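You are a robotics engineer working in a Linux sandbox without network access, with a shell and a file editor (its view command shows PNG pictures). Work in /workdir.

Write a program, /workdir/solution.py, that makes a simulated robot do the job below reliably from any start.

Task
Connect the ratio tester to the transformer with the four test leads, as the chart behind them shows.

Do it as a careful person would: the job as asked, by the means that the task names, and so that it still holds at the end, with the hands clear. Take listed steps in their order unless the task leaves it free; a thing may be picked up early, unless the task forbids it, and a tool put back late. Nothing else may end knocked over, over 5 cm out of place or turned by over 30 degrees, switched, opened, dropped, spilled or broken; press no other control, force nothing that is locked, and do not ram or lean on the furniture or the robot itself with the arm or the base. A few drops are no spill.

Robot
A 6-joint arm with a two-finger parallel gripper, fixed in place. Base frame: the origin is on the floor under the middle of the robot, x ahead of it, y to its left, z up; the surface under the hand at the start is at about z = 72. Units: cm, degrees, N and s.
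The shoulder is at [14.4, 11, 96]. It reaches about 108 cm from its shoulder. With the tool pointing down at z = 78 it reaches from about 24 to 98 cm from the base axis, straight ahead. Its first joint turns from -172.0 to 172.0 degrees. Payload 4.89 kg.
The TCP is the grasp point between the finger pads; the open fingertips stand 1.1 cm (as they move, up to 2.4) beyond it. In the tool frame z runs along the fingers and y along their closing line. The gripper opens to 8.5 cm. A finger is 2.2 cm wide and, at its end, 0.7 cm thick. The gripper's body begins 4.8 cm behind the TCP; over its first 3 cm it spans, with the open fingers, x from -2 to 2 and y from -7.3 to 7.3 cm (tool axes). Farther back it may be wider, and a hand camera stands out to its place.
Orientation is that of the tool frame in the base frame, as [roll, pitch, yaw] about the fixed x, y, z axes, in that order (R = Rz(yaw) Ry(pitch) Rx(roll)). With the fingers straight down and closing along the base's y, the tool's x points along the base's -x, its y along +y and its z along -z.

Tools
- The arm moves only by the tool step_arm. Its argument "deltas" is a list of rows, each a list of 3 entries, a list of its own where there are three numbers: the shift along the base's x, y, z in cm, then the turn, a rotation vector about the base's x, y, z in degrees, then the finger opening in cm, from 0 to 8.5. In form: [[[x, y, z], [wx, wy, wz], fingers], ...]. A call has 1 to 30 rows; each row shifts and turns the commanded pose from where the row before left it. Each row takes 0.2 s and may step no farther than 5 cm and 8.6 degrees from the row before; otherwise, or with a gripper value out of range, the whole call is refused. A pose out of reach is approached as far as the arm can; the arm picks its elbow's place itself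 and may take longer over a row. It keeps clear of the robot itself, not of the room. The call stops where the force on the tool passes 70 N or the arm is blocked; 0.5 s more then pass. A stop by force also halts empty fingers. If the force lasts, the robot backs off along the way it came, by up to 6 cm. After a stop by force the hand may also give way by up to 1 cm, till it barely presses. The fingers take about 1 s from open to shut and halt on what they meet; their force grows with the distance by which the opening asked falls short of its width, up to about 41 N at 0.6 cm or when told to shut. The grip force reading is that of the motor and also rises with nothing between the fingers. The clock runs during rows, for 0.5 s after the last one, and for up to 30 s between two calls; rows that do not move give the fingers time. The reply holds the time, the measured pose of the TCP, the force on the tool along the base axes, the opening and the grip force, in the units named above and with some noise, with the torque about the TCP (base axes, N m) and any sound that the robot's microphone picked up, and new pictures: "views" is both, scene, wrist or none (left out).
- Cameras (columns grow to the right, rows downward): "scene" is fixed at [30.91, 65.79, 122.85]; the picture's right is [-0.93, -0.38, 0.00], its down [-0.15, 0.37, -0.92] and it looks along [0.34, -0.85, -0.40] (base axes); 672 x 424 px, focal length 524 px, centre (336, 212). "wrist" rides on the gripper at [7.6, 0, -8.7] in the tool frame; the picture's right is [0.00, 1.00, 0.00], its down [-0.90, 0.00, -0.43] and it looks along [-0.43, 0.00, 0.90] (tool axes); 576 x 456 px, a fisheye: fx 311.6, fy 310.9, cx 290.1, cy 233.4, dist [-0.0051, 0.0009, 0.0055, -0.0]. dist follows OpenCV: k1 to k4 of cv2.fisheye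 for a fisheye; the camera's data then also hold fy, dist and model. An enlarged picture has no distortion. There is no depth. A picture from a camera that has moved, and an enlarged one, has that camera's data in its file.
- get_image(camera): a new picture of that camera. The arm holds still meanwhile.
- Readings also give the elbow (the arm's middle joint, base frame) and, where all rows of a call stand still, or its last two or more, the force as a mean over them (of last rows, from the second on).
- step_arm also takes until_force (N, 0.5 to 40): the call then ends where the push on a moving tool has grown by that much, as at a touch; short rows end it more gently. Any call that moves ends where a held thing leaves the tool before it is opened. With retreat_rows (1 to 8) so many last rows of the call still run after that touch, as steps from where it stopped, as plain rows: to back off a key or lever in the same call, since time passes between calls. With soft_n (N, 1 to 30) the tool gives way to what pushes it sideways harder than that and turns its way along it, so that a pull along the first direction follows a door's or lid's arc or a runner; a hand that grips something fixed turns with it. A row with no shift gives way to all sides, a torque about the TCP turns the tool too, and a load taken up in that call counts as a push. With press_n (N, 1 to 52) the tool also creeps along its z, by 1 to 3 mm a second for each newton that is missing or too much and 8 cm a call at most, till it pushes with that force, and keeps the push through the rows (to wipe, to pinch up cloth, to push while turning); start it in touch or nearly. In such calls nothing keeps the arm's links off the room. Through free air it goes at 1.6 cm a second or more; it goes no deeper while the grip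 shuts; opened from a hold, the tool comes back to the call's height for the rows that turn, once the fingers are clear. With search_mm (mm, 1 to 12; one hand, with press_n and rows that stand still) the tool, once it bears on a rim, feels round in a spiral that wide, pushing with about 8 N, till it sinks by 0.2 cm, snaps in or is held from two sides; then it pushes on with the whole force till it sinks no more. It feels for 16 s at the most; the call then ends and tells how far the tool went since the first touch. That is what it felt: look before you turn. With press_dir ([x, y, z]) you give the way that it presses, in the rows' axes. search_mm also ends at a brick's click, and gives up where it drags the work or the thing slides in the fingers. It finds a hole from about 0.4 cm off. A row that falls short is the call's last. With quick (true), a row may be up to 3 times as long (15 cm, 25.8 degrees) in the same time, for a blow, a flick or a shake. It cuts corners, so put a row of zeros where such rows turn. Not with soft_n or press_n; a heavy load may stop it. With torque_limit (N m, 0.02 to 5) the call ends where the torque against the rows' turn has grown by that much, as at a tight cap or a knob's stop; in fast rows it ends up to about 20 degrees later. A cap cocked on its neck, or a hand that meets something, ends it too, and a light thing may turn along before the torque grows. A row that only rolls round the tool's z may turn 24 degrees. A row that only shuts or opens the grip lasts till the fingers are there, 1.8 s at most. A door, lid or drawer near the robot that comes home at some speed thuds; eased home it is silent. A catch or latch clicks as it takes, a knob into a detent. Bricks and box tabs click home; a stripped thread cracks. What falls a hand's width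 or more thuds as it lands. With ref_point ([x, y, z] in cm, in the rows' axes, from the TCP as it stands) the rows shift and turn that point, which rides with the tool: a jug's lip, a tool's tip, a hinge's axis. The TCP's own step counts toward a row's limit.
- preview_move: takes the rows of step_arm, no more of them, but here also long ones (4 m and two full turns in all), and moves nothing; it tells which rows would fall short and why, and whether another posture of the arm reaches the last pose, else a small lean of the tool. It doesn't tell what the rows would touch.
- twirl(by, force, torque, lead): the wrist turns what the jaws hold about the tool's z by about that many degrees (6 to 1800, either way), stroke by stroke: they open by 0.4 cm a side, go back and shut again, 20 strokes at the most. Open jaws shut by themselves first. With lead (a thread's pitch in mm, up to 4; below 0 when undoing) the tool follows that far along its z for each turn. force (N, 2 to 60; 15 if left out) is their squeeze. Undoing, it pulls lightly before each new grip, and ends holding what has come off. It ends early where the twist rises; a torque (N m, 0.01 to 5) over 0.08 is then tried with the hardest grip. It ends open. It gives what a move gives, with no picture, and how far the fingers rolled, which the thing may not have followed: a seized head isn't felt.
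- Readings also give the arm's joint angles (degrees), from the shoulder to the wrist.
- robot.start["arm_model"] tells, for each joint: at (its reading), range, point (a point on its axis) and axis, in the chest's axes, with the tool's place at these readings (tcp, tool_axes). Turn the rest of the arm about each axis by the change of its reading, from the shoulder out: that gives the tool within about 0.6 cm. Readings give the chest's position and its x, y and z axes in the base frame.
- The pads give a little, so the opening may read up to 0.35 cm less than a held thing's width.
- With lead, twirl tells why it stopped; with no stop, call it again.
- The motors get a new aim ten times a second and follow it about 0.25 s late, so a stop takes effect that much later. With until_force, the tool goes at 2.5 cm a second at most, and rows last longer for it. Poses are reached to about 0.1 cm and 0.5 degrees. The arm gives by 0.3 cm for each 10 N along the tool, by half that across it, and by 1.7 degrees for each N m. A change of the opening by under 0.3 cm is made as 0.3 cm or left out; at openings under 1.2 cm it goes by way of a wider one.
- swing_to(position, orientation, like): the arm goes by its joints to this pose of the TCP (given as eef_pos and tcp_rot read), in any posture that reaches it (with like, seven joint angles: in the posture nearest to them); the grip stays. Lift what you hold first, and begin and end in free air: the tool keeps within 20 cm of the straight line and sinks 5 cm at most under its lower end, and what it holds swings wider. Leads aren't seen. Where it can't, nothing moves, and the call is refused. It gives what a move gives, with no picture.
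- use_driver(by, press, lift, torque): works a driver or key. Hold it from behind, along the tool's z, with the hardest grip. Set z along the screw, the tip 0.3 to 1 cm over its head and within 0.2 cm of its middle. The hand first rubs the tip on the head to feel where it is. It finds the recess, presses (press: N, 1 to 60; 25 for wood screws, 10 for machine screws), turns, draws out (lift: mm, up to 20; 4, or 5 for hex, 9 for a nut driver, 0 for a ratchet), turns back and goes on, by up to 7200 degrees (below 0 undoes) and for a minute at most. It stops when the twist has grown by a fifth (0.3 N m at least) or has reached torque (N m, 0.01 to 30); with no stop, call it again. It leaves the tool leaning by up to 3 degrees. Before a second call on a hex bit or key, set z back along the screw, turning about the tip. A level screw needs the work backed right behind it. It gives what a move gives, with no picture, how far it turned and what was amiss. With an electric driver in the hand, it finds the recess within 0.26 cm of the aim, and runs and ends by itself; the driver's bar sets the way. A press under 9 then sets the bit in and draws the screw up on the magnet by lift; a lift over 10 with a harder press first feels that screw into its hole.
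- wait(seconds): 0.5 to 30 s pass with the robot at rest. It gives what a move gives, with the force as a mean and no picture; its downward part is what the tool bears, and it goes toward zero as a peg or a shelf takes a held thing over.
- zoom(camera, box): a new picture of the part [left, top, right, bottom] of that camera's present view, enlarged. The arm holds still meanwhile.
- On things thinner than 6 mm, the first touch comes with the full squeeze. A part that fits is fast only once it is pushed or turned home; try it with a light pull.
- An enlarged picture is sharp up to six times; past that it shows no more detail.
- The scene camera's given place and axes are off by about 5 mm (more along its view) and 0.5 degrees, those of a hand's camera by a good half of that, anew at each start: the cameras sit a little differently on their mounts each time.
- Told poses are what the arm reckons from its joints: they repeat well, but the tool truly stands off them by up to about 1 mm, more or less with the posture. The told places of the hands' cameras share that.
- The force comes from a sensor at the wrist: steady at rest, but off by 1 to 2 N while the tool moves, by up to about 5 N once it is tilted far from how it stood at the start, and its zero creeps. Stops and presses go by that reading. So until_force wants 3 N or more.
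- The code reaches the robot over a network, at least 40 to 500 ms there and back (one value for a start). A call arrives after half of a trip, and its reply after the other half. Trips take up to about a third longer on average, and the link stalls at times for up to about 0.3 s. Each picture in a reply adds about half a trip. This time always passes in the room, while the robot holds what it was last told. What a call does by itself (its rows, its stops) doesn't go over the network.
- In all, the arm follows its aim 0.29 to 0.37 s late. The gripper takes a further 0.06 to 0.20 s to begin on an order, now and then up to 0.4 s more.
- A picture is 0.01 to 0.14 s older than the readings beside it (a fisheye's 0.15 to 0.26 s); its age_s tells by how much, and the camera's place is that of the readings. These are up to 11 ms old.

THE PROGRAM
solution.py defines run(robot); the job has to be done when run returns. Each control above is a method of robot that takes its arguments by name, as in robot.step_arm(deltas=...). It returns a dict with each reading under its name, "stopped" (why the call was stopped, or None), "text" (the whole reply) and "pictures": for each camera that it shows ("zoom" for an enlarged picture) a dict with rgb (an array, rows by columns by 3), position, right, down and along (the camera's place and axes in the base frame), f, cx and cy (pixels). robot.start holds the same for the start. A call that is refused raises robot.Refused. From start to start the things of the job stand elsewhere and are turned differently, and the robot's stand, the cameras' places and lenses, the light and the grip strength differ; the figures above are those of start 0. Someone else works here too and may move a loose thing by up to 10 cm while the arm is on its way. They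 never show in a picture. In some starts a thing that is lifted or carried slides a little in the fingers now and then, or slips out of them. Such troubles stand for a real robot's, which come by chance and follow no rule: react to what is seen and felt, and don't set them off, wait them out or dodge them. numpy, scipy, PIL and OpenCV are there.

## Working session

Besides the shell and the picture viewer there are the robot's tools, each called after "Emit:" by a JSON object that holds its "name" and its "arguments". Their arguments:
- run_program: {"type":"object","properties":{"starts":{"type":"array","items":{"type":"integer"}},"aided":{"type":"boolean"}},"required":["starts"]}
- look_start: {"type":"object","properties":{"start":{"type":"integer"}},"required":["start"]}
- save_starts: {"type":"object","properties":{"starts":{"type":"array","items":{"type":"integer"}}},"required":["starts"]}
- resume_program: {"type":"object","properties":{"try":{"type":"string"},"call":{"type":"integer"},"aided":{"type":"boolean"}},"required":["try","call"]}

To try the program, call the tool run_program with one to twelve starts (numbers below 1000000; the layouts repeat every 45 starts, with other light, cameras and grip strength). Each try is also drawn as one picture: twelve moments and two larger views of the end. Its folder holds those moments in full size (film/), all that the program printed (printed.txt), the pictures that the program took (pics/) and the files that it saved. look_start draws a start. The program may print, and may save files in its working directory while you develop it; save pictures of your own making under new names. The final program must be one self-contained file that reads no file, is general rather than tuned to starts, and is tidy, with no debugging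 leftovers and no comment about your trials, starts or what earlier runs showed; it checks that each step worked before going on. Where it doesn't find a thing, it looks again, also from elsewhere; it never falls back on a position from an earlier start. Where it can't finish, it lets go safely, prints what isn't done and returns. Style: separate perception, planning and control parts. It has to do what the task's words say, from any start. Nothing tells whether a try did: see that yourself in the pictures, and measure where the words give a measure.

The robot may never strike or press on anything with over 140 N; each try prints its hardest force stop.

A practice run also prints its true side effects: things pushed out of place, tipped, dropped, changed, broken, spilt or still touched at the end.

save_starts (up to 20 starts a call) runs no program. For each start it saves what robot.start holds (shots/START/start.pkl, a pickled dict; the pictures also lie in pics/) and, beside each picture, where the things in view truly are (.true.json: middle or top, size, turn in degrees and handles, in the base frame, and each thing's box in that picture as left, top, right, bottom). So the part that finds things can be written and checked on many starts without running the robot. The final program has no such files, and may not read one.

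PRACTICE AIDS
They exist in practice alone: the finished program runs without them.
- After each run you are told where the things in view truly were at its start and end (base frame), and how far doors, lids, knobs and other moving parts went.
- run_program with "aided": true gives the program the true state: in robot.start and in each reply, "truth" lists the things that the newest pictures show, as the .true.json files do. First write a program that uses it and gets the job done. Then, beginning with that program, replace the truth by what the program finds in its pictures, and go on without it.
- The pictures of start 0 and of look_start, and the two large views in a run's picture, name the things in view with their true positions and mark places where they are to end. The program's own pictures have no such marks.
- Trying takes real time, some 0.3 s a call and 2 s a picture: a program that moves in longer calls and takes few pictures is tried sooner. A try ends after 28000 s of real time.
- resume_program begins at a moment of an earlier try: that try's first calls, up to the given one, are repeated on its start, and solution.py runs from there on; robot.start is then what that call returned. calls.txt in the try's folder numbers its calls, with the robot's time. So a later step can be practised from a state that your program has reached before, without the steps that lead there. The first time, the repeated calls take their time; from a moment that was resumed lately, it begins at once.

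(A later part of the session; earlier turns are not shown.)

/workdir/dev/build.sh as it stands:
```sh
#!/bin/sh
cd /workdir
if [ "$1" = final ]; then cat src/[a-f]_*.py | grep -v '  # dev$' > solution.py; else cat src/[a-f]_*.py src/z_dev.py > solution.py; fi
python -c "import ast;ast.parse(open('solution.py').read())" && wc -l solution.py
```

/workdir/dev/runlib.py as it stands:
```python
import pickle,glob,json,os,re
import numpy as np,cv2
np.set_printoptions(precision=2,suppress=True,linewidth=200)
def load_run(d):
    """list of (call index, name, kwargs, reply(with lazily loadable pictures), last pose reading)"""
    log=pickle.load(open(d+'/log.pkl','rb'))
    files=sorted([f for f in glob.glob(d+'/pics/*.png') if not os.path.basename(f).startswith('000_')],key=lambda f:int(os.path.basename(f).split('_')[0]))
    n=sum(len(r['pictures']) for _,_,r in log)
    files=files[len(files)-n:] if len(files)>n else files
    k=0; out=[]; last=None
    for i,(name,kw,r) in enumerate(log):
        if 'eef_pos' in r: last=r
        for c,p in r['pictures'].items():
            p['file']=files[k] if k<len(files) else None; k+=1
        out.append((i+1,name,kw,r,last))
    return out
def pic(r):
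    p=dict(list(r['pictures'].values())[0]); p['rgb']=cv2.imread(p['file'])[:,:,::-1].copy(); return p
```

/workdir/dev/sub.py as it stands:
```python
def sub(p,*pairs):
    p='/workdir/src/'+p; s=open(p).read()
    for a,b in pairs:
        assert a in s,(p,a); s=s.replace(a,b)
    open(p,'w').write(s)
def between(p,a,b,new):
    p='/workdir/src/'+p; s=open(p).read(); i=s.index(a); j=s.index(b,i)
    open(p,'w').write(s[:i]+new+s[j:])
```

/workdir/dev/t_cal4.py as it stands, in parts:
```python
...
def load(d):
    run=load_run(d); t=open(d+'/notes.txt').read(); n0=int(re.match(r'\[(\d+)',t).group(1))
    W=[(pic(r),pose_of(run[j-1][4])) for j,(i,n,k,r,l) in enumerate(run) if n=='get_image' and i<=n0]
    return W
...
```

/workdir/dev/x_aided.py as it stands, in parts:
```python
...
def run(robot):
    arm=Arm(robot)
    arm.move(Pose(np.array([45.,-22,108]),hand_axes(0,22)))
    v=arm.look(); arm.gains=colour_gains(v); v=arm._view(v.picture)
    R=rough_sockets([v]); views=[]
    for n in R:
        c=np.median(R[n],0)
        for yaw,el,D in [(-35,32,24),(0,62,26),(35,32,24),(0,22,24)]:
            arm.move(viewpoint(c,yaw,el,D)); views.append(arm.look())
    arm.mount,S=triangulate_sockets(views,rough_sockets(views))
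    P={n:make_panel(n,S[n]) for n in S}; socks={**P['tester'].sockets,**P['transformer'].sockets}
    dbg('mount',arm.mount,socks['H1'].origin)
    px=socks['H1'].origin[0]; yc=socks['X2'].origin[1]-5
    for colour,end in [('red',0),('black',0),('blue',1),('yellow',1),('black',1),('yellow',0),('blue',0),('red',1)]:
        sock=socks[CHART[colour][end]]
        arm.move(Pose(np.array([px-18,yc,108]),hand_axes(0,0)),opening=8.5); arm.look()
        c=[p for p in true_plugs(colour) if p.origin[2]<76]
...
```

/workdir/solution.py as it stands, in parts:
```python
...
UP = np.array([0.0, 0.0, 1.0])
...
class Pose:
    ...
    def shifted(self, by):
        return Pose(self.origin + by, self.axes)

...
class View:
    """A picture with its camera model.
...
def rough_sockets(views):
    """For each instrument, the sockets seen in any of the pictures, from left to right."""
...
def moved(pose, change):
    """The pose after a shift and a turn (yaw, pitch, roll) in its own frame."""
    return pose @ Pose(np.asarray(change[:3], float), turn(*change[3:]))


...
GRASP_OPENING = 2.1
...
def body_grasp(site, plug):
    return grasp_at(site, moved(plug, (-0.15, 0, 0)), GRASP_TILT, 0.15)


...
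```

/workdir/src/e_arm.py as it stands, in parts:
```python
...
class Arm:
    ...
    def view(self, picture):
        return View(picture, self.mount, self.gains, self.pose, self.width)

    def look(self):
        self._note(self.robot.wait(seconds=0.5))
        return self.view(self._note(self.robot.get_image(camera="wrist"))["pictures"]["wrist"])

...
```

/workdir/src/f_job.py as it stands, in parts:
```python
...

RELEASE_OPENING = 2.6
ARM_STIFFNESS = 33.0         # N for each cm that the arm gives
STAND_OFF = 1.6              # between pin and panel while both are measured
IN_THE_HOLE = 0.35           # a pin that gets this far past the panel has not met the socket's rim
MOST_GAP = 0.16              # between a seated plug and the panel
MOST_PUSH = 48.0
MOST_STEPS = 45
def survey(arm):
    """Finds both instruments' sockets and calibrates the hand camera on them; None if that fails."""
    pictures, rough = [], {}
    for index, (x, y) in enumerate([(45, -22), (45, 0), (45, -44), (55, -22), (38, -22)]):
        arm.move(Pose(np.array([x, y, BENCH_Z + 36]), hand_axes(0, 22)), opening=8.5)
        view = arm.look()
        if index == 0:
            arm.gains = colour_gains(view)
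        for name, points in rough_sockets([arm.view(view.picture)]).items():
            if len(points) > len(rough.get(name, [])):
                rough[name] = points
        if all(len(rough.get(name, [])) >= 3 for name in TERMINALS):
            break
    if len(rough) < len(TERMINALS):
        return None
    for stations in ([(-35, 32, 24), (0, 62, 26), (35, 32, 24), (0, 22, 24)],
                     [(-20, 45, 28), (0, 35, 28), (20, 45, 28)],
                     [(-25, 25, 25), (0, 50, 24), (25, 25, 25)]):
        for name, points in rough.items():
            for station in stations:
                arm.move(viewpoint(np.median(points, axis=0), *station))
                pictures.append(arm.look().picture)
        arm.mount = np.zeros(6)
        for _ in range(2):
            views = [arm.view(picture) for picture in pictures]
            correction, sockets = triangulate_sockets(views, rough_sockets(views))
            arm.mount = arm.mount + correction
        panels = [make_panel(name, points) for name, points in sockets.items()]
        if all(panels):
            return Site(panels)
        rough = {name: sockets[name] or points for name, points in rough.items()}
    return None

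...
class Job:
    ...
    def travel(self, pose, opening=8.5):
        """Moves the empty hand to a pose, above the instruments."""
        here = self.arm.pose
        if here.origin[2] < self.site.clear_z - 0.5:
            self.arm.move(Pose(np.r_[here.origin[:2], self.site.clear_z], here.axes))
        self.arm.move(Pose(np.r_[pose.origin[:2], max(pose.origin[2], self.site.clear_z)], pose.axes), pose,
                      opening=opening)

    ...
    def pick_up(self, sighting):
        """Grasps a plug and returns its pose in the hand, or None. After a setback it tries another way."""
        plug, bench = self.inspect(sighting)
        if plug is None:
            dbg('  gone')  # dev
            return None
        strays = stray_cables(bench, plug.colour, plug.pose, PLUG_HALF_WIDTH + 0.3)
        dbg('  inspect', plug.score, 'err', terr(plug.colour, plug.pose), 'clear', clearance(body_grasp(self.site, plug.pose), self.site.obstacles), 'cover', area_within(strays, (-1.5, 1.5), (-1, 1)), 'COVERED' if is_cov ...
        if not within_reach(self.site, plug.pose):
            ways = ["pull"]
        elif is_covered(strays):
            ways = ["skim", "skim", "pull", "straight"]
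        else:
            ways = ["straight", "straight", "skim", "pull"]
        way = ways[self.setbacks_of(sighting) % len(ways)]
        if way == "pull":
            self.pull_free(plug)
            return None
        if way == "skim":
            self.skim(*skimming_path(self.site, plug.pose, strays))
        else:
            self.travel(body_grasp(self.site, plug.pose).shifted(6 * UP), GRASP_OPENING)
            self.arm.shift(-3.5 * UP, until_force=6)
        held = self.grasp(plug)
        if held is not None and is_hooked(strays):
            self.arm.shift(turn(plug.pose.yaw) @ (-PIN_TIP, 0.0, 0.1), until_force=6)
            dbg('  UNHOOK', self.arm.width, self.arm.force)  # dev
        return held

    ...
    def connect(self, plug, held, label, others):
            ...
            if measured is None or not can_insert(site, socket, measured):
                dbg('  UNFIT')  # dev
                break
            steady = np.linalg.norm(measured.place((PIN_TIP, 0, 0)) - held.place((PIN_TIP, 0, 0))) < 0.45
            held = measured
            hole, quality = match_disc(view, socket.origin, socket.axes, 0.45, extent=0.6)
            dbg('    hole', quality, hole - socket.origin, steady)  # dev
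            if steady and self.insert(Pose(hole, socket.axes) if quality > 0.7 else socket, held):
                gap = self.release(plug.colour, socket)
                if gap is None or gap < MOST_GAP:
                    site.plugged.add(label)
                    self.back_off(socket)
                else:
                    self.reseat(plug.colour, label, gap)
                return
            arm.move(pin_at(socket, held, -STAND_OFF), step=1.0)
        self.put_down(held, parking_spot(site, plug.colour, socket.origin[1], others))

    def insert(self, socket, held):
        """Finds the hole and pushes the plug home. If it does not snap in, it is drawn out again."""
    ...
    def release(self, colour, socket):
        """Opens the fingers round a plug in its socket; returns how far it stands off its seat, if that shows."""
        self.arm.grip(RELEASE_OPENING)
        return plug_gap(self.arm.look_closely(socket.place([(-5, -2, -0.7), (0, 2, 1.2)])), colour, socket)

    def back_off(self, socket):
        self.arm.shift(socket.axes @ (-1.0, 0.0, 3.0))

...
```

```bash
cd /workdir && python - <<'E'
import sys; sys.path.insert(0,'dev')
from sub import *
sub('e_arm.py',
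("""    def look(self):
""","""    def recalibrated(self, view):
        \"\"\"An earlier view with the camera's present calibration.\"\"\"
        return View(view.picture, self.mount, self.gains, view.hand, view.opening)

    def look(self):
"""))
sub('f_job.py',
("    pictures, rough = [], {}\n","    views, rough = [], {}\n"),
("rough_sockets([arm.view(view.picture)])","rough_sockets([arm.recalibrated(view)])"),
("pictures.append(arm.look().picture)","views.append(arm.look())"),
("views = [arm.view(picture) for picture in pictures]","views = [arm.recalibrated(view) for view in views]"),
("""["straight", "straight", "skim", "pull"]""","""["straight", "wide", "skim", "pull"]"""),
("""            self.travel(body_grasp(self.site, plug.pose).shifted(6 * UP), GRASP_OPENING)
""","""            self.travel(body_grasp(self.site, plug.pose).shifted(6 * UP), GRASP_OPENING + (way == "wide"))
"""))
sub('f_job.py',("""            self.travel(body_grasp(self.site, plug.pose).shifted(6 * UP), GRASP_OPENING + (way == "wide"))
""","""            opening = WIDE_OPENING if way == "wide" else GRASP_OPENING
            self.travel(body_grasp(self.site, plug.pose).shifted(6 * UP), opening)
"""),("RELEASE_OPENING = 2.6\n","RELEASE_OPENING = 2.6\nWIDE_OPENING = 3.0           # for a second try at a plug\n"))
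E
dev/build.sh; grep -n "arm.view(" solution.py
```

```text
1489 solution.py
```

Emit:
{"name": "run_program", "arguments": {"starts": [37,20,57,100001,100013,100040]}}

```text
start 37: the program ran to its end; ended at 4527 s after 2530 calls; force stops 0; side effects: none; picture: runs/025_start37/film.png
truly, at the start (base frame, cm): red test lead middle [48.9, 12.4, 72.2]; red plug middle [60.9, 9.9, 72.6], turned -129.0 degrees; red plug middle [53.9, 1.2, 72.6], turned -129.0 degrees; black test lead middle [47.7, -12.8, 72.2]; black plug middle [58.8, -7.8, 72.6], turned -93.0 degrees; black plug middle [58.2, -19.0, 72.6], turned -93.0 degrees; yellow test lead middle [39.7, -25.1, 72.3]; yellow plug middle [51.6, -25.3, 72.6], turned -116.0 degrees; yellow plug middle [46.8, -35.2, 72.6], turned -119.0 degrees; blue test lead middle [43.8, -55.7, 72.2]; blue plug middle [53.6, -48.3, 72.6], turned -80.0 degrees; blue plug middle [55.5, -59.3, 72.6], turned -80.0 degrees
truly, at the end (base frame, cm): red test lead middle [51.7, 9.4, 73.0]; red plug middle [60.9, 9.9, 72.6], turned -129.0 degrees; red plug middle [62.2, 1.0, 77.5], turned -91.0 degrees; black test lead middle [49.1, -11.4, 73.0]; black plug middle [62.2, -4.0, 77.5], turned -90.0 degrees; black plug middle [58.2, -19.0, 72.6], turned -93.0 degrees; yellow test lead middle [44.7, -37.5, 72.3]; yellow plug middle [52.1, -25.4, 72.6], turned -66.0 degrees; yellow plug middle [57.9, -45.8, 72.6], turned -92.0 degrees; blue test lead middle [47.7, -51.4, 73.0]; blue plug middle [62.2, -41.4, 77.5], turned -90.0 degrees; blue plug middle [55.5, -59.3, 72.6], turned -83.0 degrees
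Not done: no seated plug in PRIMARY 230, PRIMARY 0, X1, SECONDARY 12, X2
events: STEP 45, SEARCH 15, RESEAT 42, DRAWN OUT 42

start 20: the program ran to its end; ended at 569 s after 345 calls; force stops 0; side effects: none; picture: runs/025_start20/film.png
truly, at the start (base frame, cm): red test lead middle [62.4, 15.5, 72.2]; red plug middle [74.6, 16.6, 72.6], turned -112.0 degrees; red plug middle [70.4, 6.2, 72.6], turned -112.0 degrees; black test lead middle [57.7, -22.3, 72.3]; black plug middle [67.4, -14.8, 72.6], turned -80.0 degrees; black plug middle [69.4, -25.8, 72.6], turned -80.0 degrees; yellow test lead middle [51.3, -34.7, 72.2]; yellow plug middle [62.5, -29.6, 72.7], turned -94.0 degrees; yellow plug middle [61.8, -40.9, 72.6], turned -93.0 degrees; blue test lead middle [52.7, -54.8, 72.2]; blue plug middle [64.8, -53.1, 72.6], turned -109.0 degrees; blue plug middle [61.1, -63.6, 72.6], turned -109.0 degrees
truly, at the end (base frame, cm): red test lead middle [62.4, -24.1, 75.0]; red plug middle [72.2, -40.6, 77.5], turned -90.0 degrees; red plug middle [72.2, -4.0, 77.5], turned -90.0 degrees; black test lead middle [61.9, -20.7, 73.7]; black plug middle [72.2, -9.0, 77.5], turned -90.0 degrees; black plug middle [72.2, -32.0, 77.5], turned -90.0 degrees; yellow test lead middle [63.6, -32.9, 74.1]; yellow plug middle [72.2, -14.0, 77.5], turned -89.0 degrees; yellow plug middle [72.2, -50.7, 77.5], turned -90.0 degrees; blue test lead middle [61.2, -30.9, 74.7]; blue plug middle [72.2, -46.4, 77.5], turned -90.0 degrees; blue plug middle [72.2, -19.0, 77.5], turned -90.0 degrees
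All four leads are connected.
events: STEP 8, COVERED 1, SKIM 1

start 57: the program ran to its end; ended at 546 s after 329 calls; force stops 0; side effects: none; picture: runs/025_start57/film.png
truly, at the start (base frame, cm): red test lead middle [53.2, -10.8, 72.2]; red plug middle [62.6, -3.0, 72.6], turned -77.0 degrees; red plug middle [65.1, -13.9, 72.6], turned -77.0 degrees; black test lead middle [53.9, -26.8, 72.4]; black plug middle [67.0, -18.8, 72.6], turned -78.0 degrees; black plug middle [69.4, -29.8, 72.6], turned -78.0 degrees; yellow test lead middle [49.9, -34.4, 72.2]; yellow plug middle [60.3, -28.0, 72.6], turned -85.0 degrees; yellow plug middle [61.2, -39.1, 72.6], turned -85.0 degrees; blue test lead middle [57.0, -63.6, 72.2]; blue plug middle [67.5, -57.5, 72.6], turned -87.0 degrees; blue plug middle [68.1, -68.7, 72.6], turned -87.0 degrees
truly, at the end (base frame, cm): red test lead middle [61.3, -28.4, 74.5]; red plug middle [72.2, -45.6, 77.5], turned -90.0 degrees; red plug middle [72.2, -9.0, 77.5], turned -90.0 degrees; black test lead middle [58.3, -27.2, 74.1]; black plug middle [72.2, -14.0, 77.5], turned -90.0 degrees; black plug middle [72.2, -37.0, 77.5], turned -90.0 degrees; yellow test lead middle [62.9, -37.0, 74.0]; yellow plug middle [72.2, -19.0, 77.5], turned -90.0 degrees; yellow plug middle [72.2, -55.7, 77.5], turned -90.0 degrees; blue test lead middle [61.6, -35.7, 76.5]; blue plug middle [72.2, -51.4, 77.5], turned -90.0 degrees; blue plug middle [72.2, -24.0, 77.5], turned -90.0 degrees
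All four leads are connected.
events: STEP 8

start 100001: the program ran to its end; ended at 537 s after 352 calls; force stops 0; side effects: none; picture: runs/025_start100001/film.png
truly, at the start (base frame, cm): red test lead middle [55.2, -3.4, 72.2]; red plug middle [66.7, 0.9, 72.6], turned -96.0 degrees; red plug middle [65.5, -10.2, 72.6], turned -99.0 degrees; black test lead middle [53.3, -19.0, 72.2]; black plug middle [65.3, -16.5, 72.6], turned -107.0 degrees; black plug middle [62.2, -27.2, 72.6], turned -106.0 degrees; yellow test lead middle [51.6, -36.5, 72.2]; yellow plug middle [63.7, -34.7, 72.6], turned -109.0 degrees; yellow plug middle [60.0, -45.3, 72.6], turned -109.0 degrees; blue test lead middle [52.7, -60.8, 72.2]; blue plug middle [64.3, -56.8, 72.6], turned -99.0 degrees; blue plug middle [62.6, -67.9, 72.6], turned -99.0 degrees
truly, at the end (base frame, cm): red test lead middle [62.4, -29.4, 75.0]; red plug middle [72.2, -45.6, 77.5], turned -90.0 degrees; red plug middle [72.2, -9.0, 77.5], turned -90.0 degrees; black test lead middle [62.1, -25.6, 73.7]; black plug middle [72.2, -14.0, 77.5], turned -90.0 degrees; black plug middle [72.2, -37.0, 77.5], turned -90.0 degrees; yellow test lead middle [63.7, -37.9, 74.1]; yellow plug middle [72.2, -19.0, 77.5], turned -90.0 degrees; yellow plug middle [72.2, -55.7, 77.5], turned -91.0 degrees; blue test lead middle [61.4, -36.4, 74.8]; blue plug middle [72.2, -51.4, 77.5], turned -90.0 degrees; blue plug middle [72.2, -24.0, 77.5], turned -90.0 degrees
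All four leads are connected.
events: STEP 9, -> park 1, SEARCH 1

start 100013: the program ran to its end; ended at 727 s after 377 calls; force stops 0; side effects: none; picture: runs/025_start100013/film.png
truly, at the start (base frame, cm): red test lead middle [60.4, 11.7, 72.2]; red plug middle [67.4, 21.8, 72.6], turned -62.0 degrees; red plug middle [72.7, 11.9, 72.6], turned -62.0 degrees; black test lead middle [49.5, -13.4, 72.2]; black plug middle [61.6, -11.4, 72.6], turned -108.0 degrees; black plug middle [58.2, -22.1, 72.6], turned -108.0 degrees; yellow test lead middle [50.0, -37.4, 72.2]; yellow plug middle [59.5, -29.9, 72.6], turned -80.0 degrees; yellow plug middle [61.5, -40.9, 72.6], turned -80.0 degrees; blue test lead middle [46.7, -53.2, 72.2]; blue plug middle [56.5, -47.9, 72.6], turned -83.0 degrees; blue plug middle [58.2, -57.3, 72.6], turned -88.0 degrees
truly, at the end (base frame, cm): red test lead middle [57.3, -19.2, 74.9]; red plug middle [67.2, -35.6, 77.5], turned -90.0 degrees; red plug middle [67.2, 1.0, 77.5], turned -90.0 degrees; black test lead middle [56.9, -15.9, 73.7]; black plug middle [67.2, -4.0, 77.5], turned -90.0 degrees; black plug middle [67.2, -27.0, 77.5], turned -90.0 degrees; yellow test lead middle [58.5, -27.5, 74.9]; yellow plug middle [67.2, -9.0, 77.5], turned -90.0 degrees; yellow plug middle [67.2, -45.7, 77.5], turned -90.0 degrees; blue test lead middle [56.2, -24.0, 74.2]; blue plug middle [67.2, -41.4, 77.5], turned -90.0 degrees; blue plug middle [67.2, -14.0, 77.5], turned -90.0 degrees
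All four leads are connected.
events: STEP 10, -> park 1,   PULL 1

start 100040: the program ran to its end; ended at 441 s after 312 calls; force stops 0; side effects: none; picture: runs/025_start100040/film.png
truly, at the start (base frame, cm): red test lead middle [57.9, 15.0, 72.2]; red plug middle [69.3, 19.4, 72.6], turned -96.0 degrees; red plug middle [68.1, 8.2, 72.6], turned -96.0 degrees; black test lead middle [57.8, -8.4, 72.2]; black plug middle [68.4, -2.2, 72.6], turned -87.0 degrees; black plug middle [69.0, -13.4, 72.6], turned -87.0 degrees; yellow test lead middle [52.0, -23.8, 72.2]; yellow plug middle [62.7, -17.9, 72.6], turned -89.0 degrees; yellow plug middle [63.0, -29.1, 72.6], turned -89.0 degrees; blue test lead middle [48.6, -41.8, 72.2]; blue plug middle [59.7, -36.6, 72.6], turned -92.0 degrees; blue plug middle [59.3, -47.8, 72.6], turned -92.0 degrees
truly, at the end (base frame, cm): red test lead middle [62.9, -14.2, 75.6]; red plug middle [72.2, -30.6, 77.5], turned -90.0 degrees; red plug middle [72.2, 6.0, 77.5], turned -90.0 degrees; black test lead middle [63.4, -9.1, 73.8]; black plug middle [72.2, 1.0, 77.5], turned -90.0 degrees; black plug middle [72.2, -22.0, 77.5], turned -90.0 degrees; yellow test lead middle [63.2, -23.8, 74.3]; yellow plug middle [72.2, -4.0, 77.5], turned -89.0 degrees; yellow plug middle [72.2, -40.7, 77.5], turned -90.0 degrees; blue test lead middle [61.5, -20.4, 74.7]; blue plug middle [72.2, -36.4, 77.5], turned -90.0 degrees; blue plug middle [72.2, -9.0, 77.5], turned -90.0 degrees
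All four leads are connected.
events: STEP 8
```

```bash
cd /workdir && grep -v label runs/025_start37/notes.txt | cut -c1-170 | head -90; for d in runs/025_*; do echo $d; grep -h site $d/notes.txt; grep -h 'gap fit' $d/notes.txt | head -16 | awk '{printf "%s ",$6}'; echo; done
```

```text
[27] site 63.46 1.2 72.06 [ 0.05  0.14 -0.13  0.01  0.    0.  ]
[30]   chart {'red': ('H1', 'PRIMARY 230'), 'black': ('H2', 'PRIMARY 0'), 'yellow': ('X1', 'SECONDARY 12'), 'blue': ('X2', 'SECONDARY 0')}
[36] seen red(-10,1|-39)0.99 yellow(-17,-36|-29)0.99 yellow(-12,-26|-25)0.98 black(-5,-9|-1)0.98 black(-5,-20|2)0.97 red(-3,10|-38)0.97 blue(-8,-60|10)0.96 blue(-10,-49|9
[36] STEP red [-9.78  0.62] -39 -> H1
[39]   inspect 0.99 err - clear 6.41 cover 0.0 
[43]   pregrasp 1.0 [-0.07 -0.09 -0.03] err -
[46]   grasp -0.0 1.27 36.8
[49]     firm fit 1.0 [-0.01  0.08 -0.02] False
[49]     held fit 1.0 [-0.09  0.04  2.33] 20.9 err -
[49]     hole 0.97 [-0.   -0.05 -0.02] True
[51]     in [0.43 0.01 0.06] [ 4.3 -1.1  0.3]
[58]     push 7 [-24.8  -1.7   7. ] snap
[59]     seated [ 1.28 -0.03  0.03]
[62]     gap fit red 0.92 0.08
[73] seen yellow(-17,-36|-29)0.99 yellow(-12,-26|-25)0.98 black(-5,-9|-1)0.98 black(-5,-20|-0)0.98 red(-3,9|-38)0.97 blue(-8,-60|9)0.96 blue(-10,-49|11)0.96 yellow(-28,-2
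[73] STEP black [-4.7  -8.56] -1 -> H2
[76]   inspect 0.97 err - clear 2.58 cover 0.0 
[80]   pregrasp 0.99 [ 0.   -0.15 -0.05] err -
[83]   grasp 0.03 1.27 36.8
[86]     firm fit 1.0 [-0.02  0.08 -0.03] False
[86]     held fit 1.0 [-0.15  0.07  2.4 ] 19.67 err -
[86]     hole 0.98 [-0.   -0.01 -0.01] True
[88]     in [ 0.44 -0.03 -0.04] [ 0.1 -0.6  0.1]
[95]     push 7 [-24.9  -2.5   5.4] snap
[96]     seated [ 1.41 -0.04 -0.04]
[99]     gap fit black 1.0 -0.04
[110] seen yellow(-17,-36|-29)0.99 yellow(-12,-26|-25)0.99 red(-3,9|-38)0.97 black(-5,-20|2)0.97 blue(-8,-60|10)0.97 blue(-10,-49|11)0.96 yellow(-28,-27|173)0.55
[110] STEP blue [ -9.86 -49.06] 11 -> SECONDARY 0
[113]   inspect 0.98 err - clear 8.45 cover 0.0 
[117]   pregrasp 1.0 [-0.09 -0.17  0.01] err -
[120]   grasp -0.03 1.32 36.8
[123]     firm fit 1.0 [0.01 0.1  0.01] False
[123]     held fit 1.0 [-0.14  0.07  2.25] 18.97 err -
[123]     hole 0.97 [ 0.   -0.04 -0.07] True
[125]     in [0.54 0.03 0.08] [ 4.4 -0.7 -0.1]
[132]     push 7 [-24.5   4.    5.1] snap
[133]     seated [1.29 0.01 0.04]
[136]     gap fit blue 0.98 0.15
[144] seen yellow(-17,-36|-29)0.99 yellow(-12,-26|-25)0.98 red(-3,10|-38)0.97 blue(-8,-60|9)0.96 black(-5,-20|2)0.96 yellow(-28,-27|172)0.57
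[144] STEP yellow [-16.67 -35.96] -29 -> SECONDARY 12
[147]   inspect 0.98 err - clear 13.6 cover 0.0 
[151]   pregrasp 1.0 [-0.07 -0.15 -0.  ] err -
[154]   grasp -0.02 1.27 37.1
[157]     firm fit 1.0 [0.01 0.05 0.01] False
[157]     held fit 1.0 [-0.17  0.05  2.26] 19.41 err -
[157]     hole 0.97 [ 0.   -0.03 -0.05] True
[159]     in [0.45 0.   0.11] [ 3.6 -0.7  2. ]
[166]     push 7 [-24.3   1.6   5.6] snap
[167]     seated [ 1.21 -0.01  0.06]
[170]     gap fit yellow 1.0 0.18
[184]     push 10 [-51.2   3.9   4.6] 
[188]     gap fit yellow 0.91 0.25
[188]   RESEAT 0.25 
[191]   DRAWN OUT 1.32 [1.  0.1 0.1] pop
[193]   put down [ -5.5  -46.86] [ 0.   -0.01  0.23] 1.32
[201] seen yellow(-12,-26|17)0.99 black(-5,-20|-1)0.99 yellow(-6,-46|-5)0.98 red(-3,10|-39)0.96 blue(-8,-60|9)0.96
[201] STEP yellow [ -5.61 -46.39] -5 -> SECONDARY 12
[204]   inspect 0.96 err - clear 1.66 cover 0.0 
[208]   pregrasp 1.0 [-0.09 -0.19  0.01] err -
[211]   grasp -0.03 1.27 36.8
[214]     firm fit 1.0 [-0.    0.06 -0.01] False
[214]     held fit 1.0 [-0.2   0.06  2.27] 19.38 err -
[214]     hole 0.97 [ 0.   -0.02 -0.06] True
[216]     in [-0.05 -0.03  0.04] [ 0.7 -0.2  0.3]
[217]     SEARCH [ 0.73 -0.    0.08] [-1.2 -1.1  1.2]
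[223]     push 5 [-22.5   0.    2.3] snap
[224]     seated [ 1.22 -0.01  0.09]
[227]     gap fit yellow 1.0 0.17
[241]     push 10 [-54.4   5.4   4.8] 
[245]     gap fit yellow 0.92 0.24
[245]   RESEAT 0.24 
[248]   DRAWN OUT 1.32 [ 1.1 -0.4  0.8] pop
[250]   put down [ -5.5  -46.86] [0.02 0.02 0.21] 1.32
[258] seen yellow(-12,-26|17)0.99 yellow(-5,-46|-4)0.99 black(-5,-20|1)0.97 red(-3,10|-37)0.96 blue(-8,-60|9)0.96
[258] STEP yellow [ -5.49 -46.34] -4 -> SECONDARY 12
[261]   inspect 0.96 err - clear 1.67 cover 0.0 
[265]   pregrasp 1.0 [-0.08 -0.14  0.01] err -
[268]   grasp 0.01 1.27 37.0
[271]     firm fit 1.0 [-0.    0.06 -0.  ] False
[271]     held fit 1.0 [-0.2   0.06  2.3 ] 19.19 err -
[271]     hole 0.97 [ 0.   -0.01 -0.08] True
[273]     in [-0.03 -0.03  0.03] [ 1.  -0.3  0.2]
[274]     SEARCH [ 0.73 -0.    0.09] [-0.5 -0.8  0.4]
[280]     push 5 [-22.4   2.5   2.8] snap
[281]     seated [ 1.26 -0.03  0.1 ]
[284]     gap fit yellow 1.0 0.19
[298]     push 10 [-51.1   3.9   4.2] 
[302]     gap fit yellow 0.91 0.25
[302]   RESEAT 0.25 
[305]   DRAWN OUT 1.32 [ 1.3 -0.1  0.4] pop
runs/025_start100001
[27] site 73.45 -9.08 72.03 [-0.32  0.03 -0.11  0.    0.   -0.01]
0.01 -0.09 -0.12 -0.06 -0.07 -0.02 -0.03 -0.03 0.0 -0.02 -0.04 -0.05 -0.09 -0.03 -0.06 -0.09 
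runs/025_start100013
[27] site 68.46 0.98 71.96 [ 0.15  0.05  0.05 -0.   -0.   -0.  ]
-0.01 -0.1 -0.08 -0.03 -0.03 0.01 -0.04 -0.03 -0.0 -0.04 -0.03 -0.04 -0.05 0.01 -0.02 -0.02 
runs/025_start100040
[27] site 73.45 5.92 72.02 [-0.01 -0.06 -0.07  0.   -0.   -0.  ]
-0.01 -0.08 -0.03 -0.03 -0.05 -0.16 -0.04 -0.07 -0.01 -0.06 -0.13 -0.03 -0.09 -0.01 -0.02 -0.04 
runs/025_start20
[27] site 73.41 -4.03 71.85 [ 0.12  0.01 -0.13  0.01  0.   -0.  ]
-0.03 -0.12 -0.07 -0.08 -0.07 -0.13 -0.03 -0.04 -0.01 -0.1 -0.04 -0.02 -0.07 0.01 -0.03 -0.05 
runs/025_start37
[27] site 63.46 1.2 72.06 [ 0.05  0.14 -0.13  0.01  0.    0.  ]
0.08 -0.04 0.15 0.18 0.25 0.17 0.24 0.19 0.25 0.19 0.25 0.2 0.25 0.19 0.23 0.2 
runs/025_start57
[27] site 73.4 -8.84 71.96 [-0.24  0.22  0.49 -0.01 -0.    0.  ]
-0.05 -0.15 -0.05 -0.06 -0.04 -0.15 -0.04 -0.06 -0.06 -0.11 -0.08 -0.07 -0.02 -0.03 -0.02 -0.05 
```

```bash
cd /workdir && python dev/t_cal4.py '025*start37'; python dev/t_cal5.py '025*start37' | cut -c1-200
```

```text
runs/025_start37
(0, 0, 0)
   agree [4. 4. 4. 6. 3. 0. 0. 1. 4. 0. 4. 4. 4.] seen [4 4 4 6 3 0 0 1 4 0 4 4 4] miss pct [0.05 0.08 0.11 0.13] off 0.01 m [0.02 0.05 0.05] [0.92 0.02 0.27] z [77.54 77.53 77.51 77.58 77.16 77.5  77.5  78.29 77.64 77.5  77.59 77.55 77.53]
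   agree [4. 0. 4. 4. 6. 6. 0. 5. 4. 4. 4. 4.] seen [4 0 4 4 6 6 0 5 4 4 4 4] miss pct [0.06 0.08 0.12 0.15] off 0.05 m [ 0.04  0.1  -0.18] [-0.25  0.17  0.01] z [77.52 77.5  77.51 77.5  77.63 77.55 77.5  77.57 77.62 77.59 77.56 77.54]
   agree [4. 4. 4. 6. 6. 0. 5. 4. 4. 4. 4.] seen [4 4 4 6 6 0 5 4 4 4 4] miss pct [0.06 0.09 0.12 0.15] off 0.05 m [ 0.01  0.07 -0.01] [-0.15  0.    0.  ] z [77.53 77.52 77.51 77.64 77.57 77.5  77.59 77.64 77.6  77.58 77.55]
10 [ 0.06  0.21 -0.14] [0.52 0.19 0.28]
[[-0.02  0.02  0.05 -0.04  0.06  0.07  0.04  0.09  0.13  0.16]
 [ 0.2   0.19  0.17  0.25  0.26  0.2   0.15  0.14  0.12  0.09]
 [ 0.03  0.02  0.01  0.14  0.07  0.09  0.14  0.1   0.08  0.05]]
runs/025_start37
[63.5  1.  77.5]
3 age 0.16 cam in hand [ 7.7  -0.04 -8.74] joints [-57.4, -18.6, 0.0, 120.3, 114.0, 71.6, -55.7] F [1.0, -0.3, 0.8] None
     []
6 age 0.182 cam in hand [ 7.69 -0.02 -8.7 ] joints [-10.2, 14.4, 0.0, 138.4, 183.0, 103.0, 21.4] F [0.6, 0.5, 0.9] None
     [[0.1, 0.13, 0.17, 0.19, 0.27], [-0.52, -0.55, -0.59, -0.61, -0.74]]
9 age 0.156 cam in hand [ 7.71 -0.02 -8.71] joints [-21.4, 10.9, 0.0, 113.0, 126.3, 89.3, -21.2] F [0.1, -0.1, 0.0] None
     [[0.26], [-0.4]]
12 age 0.169 cam in hand [ 7.71  0.01 -8.69] joints [-44.0, 10.5, 0.0, 132.9, 150.6, 58.1, -77.0] F [1.7, -0.8, 1.0] None
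     [[0.13, 0.12, 0.12, 0.12], [-0.18, -0.19, -0.2, -0.21]]
15 age 0.153 cam in hand [ 7.72 -0.03 -8.69] joints [-37.6, 19.6, 0.0, 152.7, 208.2, 65.3, -29.7] F [1.3, -0.9, 1.2] None
     [[0.16, 0.16, 0.17, 0.2, 0.26, 0.27], [-0.39, -0.4, -0.42, -0.43, -0.46, -0.47]]
18 age 0.166 cam in hand [ 7.7   0.01 -8.69] joints [-49.7, 21.3, 0.0, 127.3, 180.4, 82.2, -12.4] F [0.5, 0.7, 0.5] None
     [[0.09, 0.11, 0.14, 0.19, 0.22, 0.24], [-0.39, -0.42, -0.45, -0.49, -0.53, -0.55]]
21 age 0.152 cam in hand [ 7.7  -0.01 -8.71] joints [-48.1, 25.4, 0.0, 92.6, 119.6, 88.1, -48.0] F [0.2, -0.1, -0.1] None
     [[0.24, 0.23, 0.23, 0.26, 0.28, 0.29], [-0.32, -0.33, -0.34, -0.36, -0.37, -0.37]]
24 age 0.179 cam in hand [ 7.72  0.   -8.72] joints [-64.5, 30.6, 0.0, 97.5, 122.3, 57.9, -101.0] F [1.5, -0.6, 0.6] None
     [[0.13, 0.1, 0.08, 0.08, 0.08, 0.09], [-0.16, -0.17, -0.19, -0.2, -0.21, -0.21]]
27 age 0.159 cam in hand [ 7.71  0.01 -8.72] joints [-67.8, 25.7, 0.0, 125.8, 170.5, 51.1, -61.7] F [1.5, -0.9, 0.9] None
     [[0.16, 0.12, 0.1, 0.09, 0.1, 0.11, 0.12], [-0.2, -0.25, -0.26, -0.28, -0.3, -0.31, -0.32]]
```

```bash
cd /workdir && cat dev/pushstat.py; cat > dev/snapstat.py <<'E'
import glob,pickle,re,numpy as np
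np.set_printoptions(precision=2,suppress=True,linewidth=200)
R=[];G=[]
for d in sorted(glob.glob('runs/02[0-25]_*')+glob.glob('runs/018_*')):
    L=pickle.load(open(d+'/log.pkl','rb')); t=open(d+'/notes.txt').read()
    G+=[(float(g),d) for g in re.findall(r'gap fit \w+ [01]\.[6-9\d]+ (\S+)',t)] if 'start37' not in d else []
    for m in re.finditer(r'\[(\d+)\]     push (\d+) .*snap',t):
        e,n=int(m.group(1)),int(m.group(2))
        S=[(l['eef_pos'][0],-l['contact_force'][0],'snap' in str(l.get('heard'))) for _,_,l in L[e-n-1:e]]
        k=[i for i,s in enumerate(S) if s[2]]
        if not k or k[0]==0: continue
        k=k[0]; end=S[-1][0]
        R.append((end-S[k-1][0],end-S[k][0],max(s[1] for s in S[:k]),S[-1][1]))
        if len(R)%100==1: print(d,[(round(end-a,2),b,c) for a,b,c in S])
R=np.array(R); print(len(R)); print(np.percentile(R,[0,5,50,95,100],axis=0))
g=np.array([a for a,_ in G]); print(len(g),np.percentile(g,[0,1,5,50,95,99,100]),sorted(G)[-5:])
E
python dev/snapstat.py
```

```text
import sys; sys.path.insert(0,'dev')
from runlib import *
for d in sorted(sum([glob.glob(a) for a in sys.argv[1:]],[])):
    log=pickle.load(open(d+'/log.pkl','rb')); notes=open(d+'/notes.txt').read().split('\n'); out=[]; gaps=[]
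    for l in notes:
        m=re.match(r'\[(\d+)\]\s+(in|SEARCH) \[\s*(\S+)',l)
        if m: a=int(m.group(1)); t0=float(m.group(3))
        m=re.match(r'\[(\d+)\]\s+push',l)
        if m:
            b=int(m.group(1)); x0=log[a-1][2]['eef_pos'][0]
            F=[-log[i][2]['contact_force'][0] for i in range(a,b)]; T=[t0+log[i][2]['eef_pos'][0]-x0 for i in range(a,b)]
            s=[j for j,i in enumerate(range(a,b)) if 'snap' in str(log[i][2].get('heard'))]
            out.append(f'{max(F[:s[0]]+[0]):.0f}/{F[s[0]]:.0f}@{T[s[0]]:.2f}' if s else f'NO{max(F):.0f}')
        m=re.search(r'gap fit \w+ (\S+) (\S+)',l)
        if m: gaps.append(float(m.group(2)))
    print(d[5:],' '.join(out),'gaps',min(gaps,default=0),max(gaps,default=0))
runs/018_start17 [(1.02, 1.2, False), (0.99, 7.0, False), (0.71, 6.6, False), (0.6, 11.7, False), (0.52, 15.6, False), (0.44, 20.5, False), (0.04, 15.6, True), (0.01, 23.9, False), (0.0, 28.6, False)]
runs/020_start77 [(0.97, -0.2, False), (0.95, 6.7, False), (0.72, 5.4, False), (0.58, 11.2, False), (0.45, 16.2, False), (0.24, 15.5, False), (0.01, 16.0, True), (0.0, 23.5, False)]
runs/021_start81 [(1.01, 1.6, False), (0.99, 6.1, False), (0.68, 5.5, False), (0.59, 9.7, False), (0.46, 16.5, False), (0.15, 14.4, False), (0.0, 14.1, True), (0.0, 22.8, False)]
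runs/022_start9009 [(0.99, -2.3, False), (0.96, 6.8, False), (0.69, 6.3, False), (0.6, 11.0, False), (0.55, 14.7, False), (0.41, 20.1, False), (0.08, 17.6, True), (0.01, 22.2, False), (0.0, 30.6, False)]
389
[[ 0.13  0.    1.4  18.  ]
 [ 0.17  0.    9.2  20.  ]
 [ 0.4   0.05 14.3  24.7 ]
 [ 0.46  0.14 20.76 31.62]
 [ 0.51  0.17 23.4  35.2 ]]
688 [-0.19 -0.15 -0.12 -0.03  0.01  0.02  0.06] [(0.03, 'runs/018_start24'), (0.03, 'runs/022_start11011'), (0.03, 'runs/022_start8008'), (0.05, 'runs/022_start2002'), (0.06, 'runs/022_start2002')]
```

```bash
cd /workdir && python - <<'E'
import sys; sys.path.insert(0,'dev')
from sub import *
sub('f_job.py',
("MOST_GAP = 0.16              # between a seated plug and the panel\n",
 "MOST_GAP = 0.25              # between a seated plug and its seat\nSEAT_TOLERANCE = 0.45        # how far a seat that is felt may lie from where it was seen\n"),
("""                gap = self.release(plug.colour, socket)
                if gap is None or gap < MOST_GAP:
                    site.plugged.add(label)
                    self.back_off(socket)
""","""                gap = self.release(plug.colour, socket) or 0.0
                if arm.heard_snap and gap < SEAT_TOLERANCE:
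                    site.sockets[label] = moved(socket, (-max(gap, 0.0), 0, 0))
                    site.plugged.add(label)
                    self.back_off(socket)
"""))
E
dev/build.sh; sed -n '/def connect/,/def insert/p' solution.py
```

```text
1491 solution.py
    def connect(self, plug, held, label, others):
        """Takes the held plug to its socket and seats it; lays it down again if that fails."""
        arm, site = self.arm, self.site
        socket = site.sockets[label]
        if not self.carry(pin_at(socket, held, -STAND_OFF), 7 + 5 * min(self.snags.count(plug.colour), 3)):
            if self.holds_plug():
                self.snags.append(plug.colour)
            self.put_down(held, parking_spot(site, plug.colour, plug.pose.origin[1], others))
            return
        for _ in range(4):
            view = arm.look_closely(np.vstack([(arm.pose @ held).place([(-3, -1.5, -0.7), (-3, 1.5, -0.7)]),
                                               socket.place([(0, 0, 1.4)])]))
            measured = fit_held_plug(view, plug.colour, held) if self.holds_plug() else None
            if measured is None or not can_insert(site, socket, measured):
                dbg('  UNFIT')  # dev
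                break
            steady = np.linalg.norm(measured.place((PIN_TIP, 0, 0)) - held.place((PIN_TIP, 0, 0))) < 0.45
            held = measured
            hole, quality = match_disc(view, socket.origin, socket.axes, 0.45, extent=0.6)
            dbg('    hole', quality, hole - socket.origin, steady)  # dev
            if steady and self.insert(Pose(hole, socket.axes) if quality > 0.7 else socket, held):
                gap = self.release(plug.colour, socket) or 0.0
                if arm.heard_snap and gap < SEAT_TOLERANCE:
                    site.sockets[label] = moved(socket, (-max(gap, 0.0), 0, 0))
                    site.plugged.add(label)
                    self.back_off(socket)
                else:
                    self.reseat(plug.colour, label, gap)
                return
            arm.move(pin_at(socket, held, -STAND_OFF), step=1.0)
        self.put_down(held, parking_spot(site, plug.colour, socket.origin[1], others))

    def insert(self, socket, held):
```

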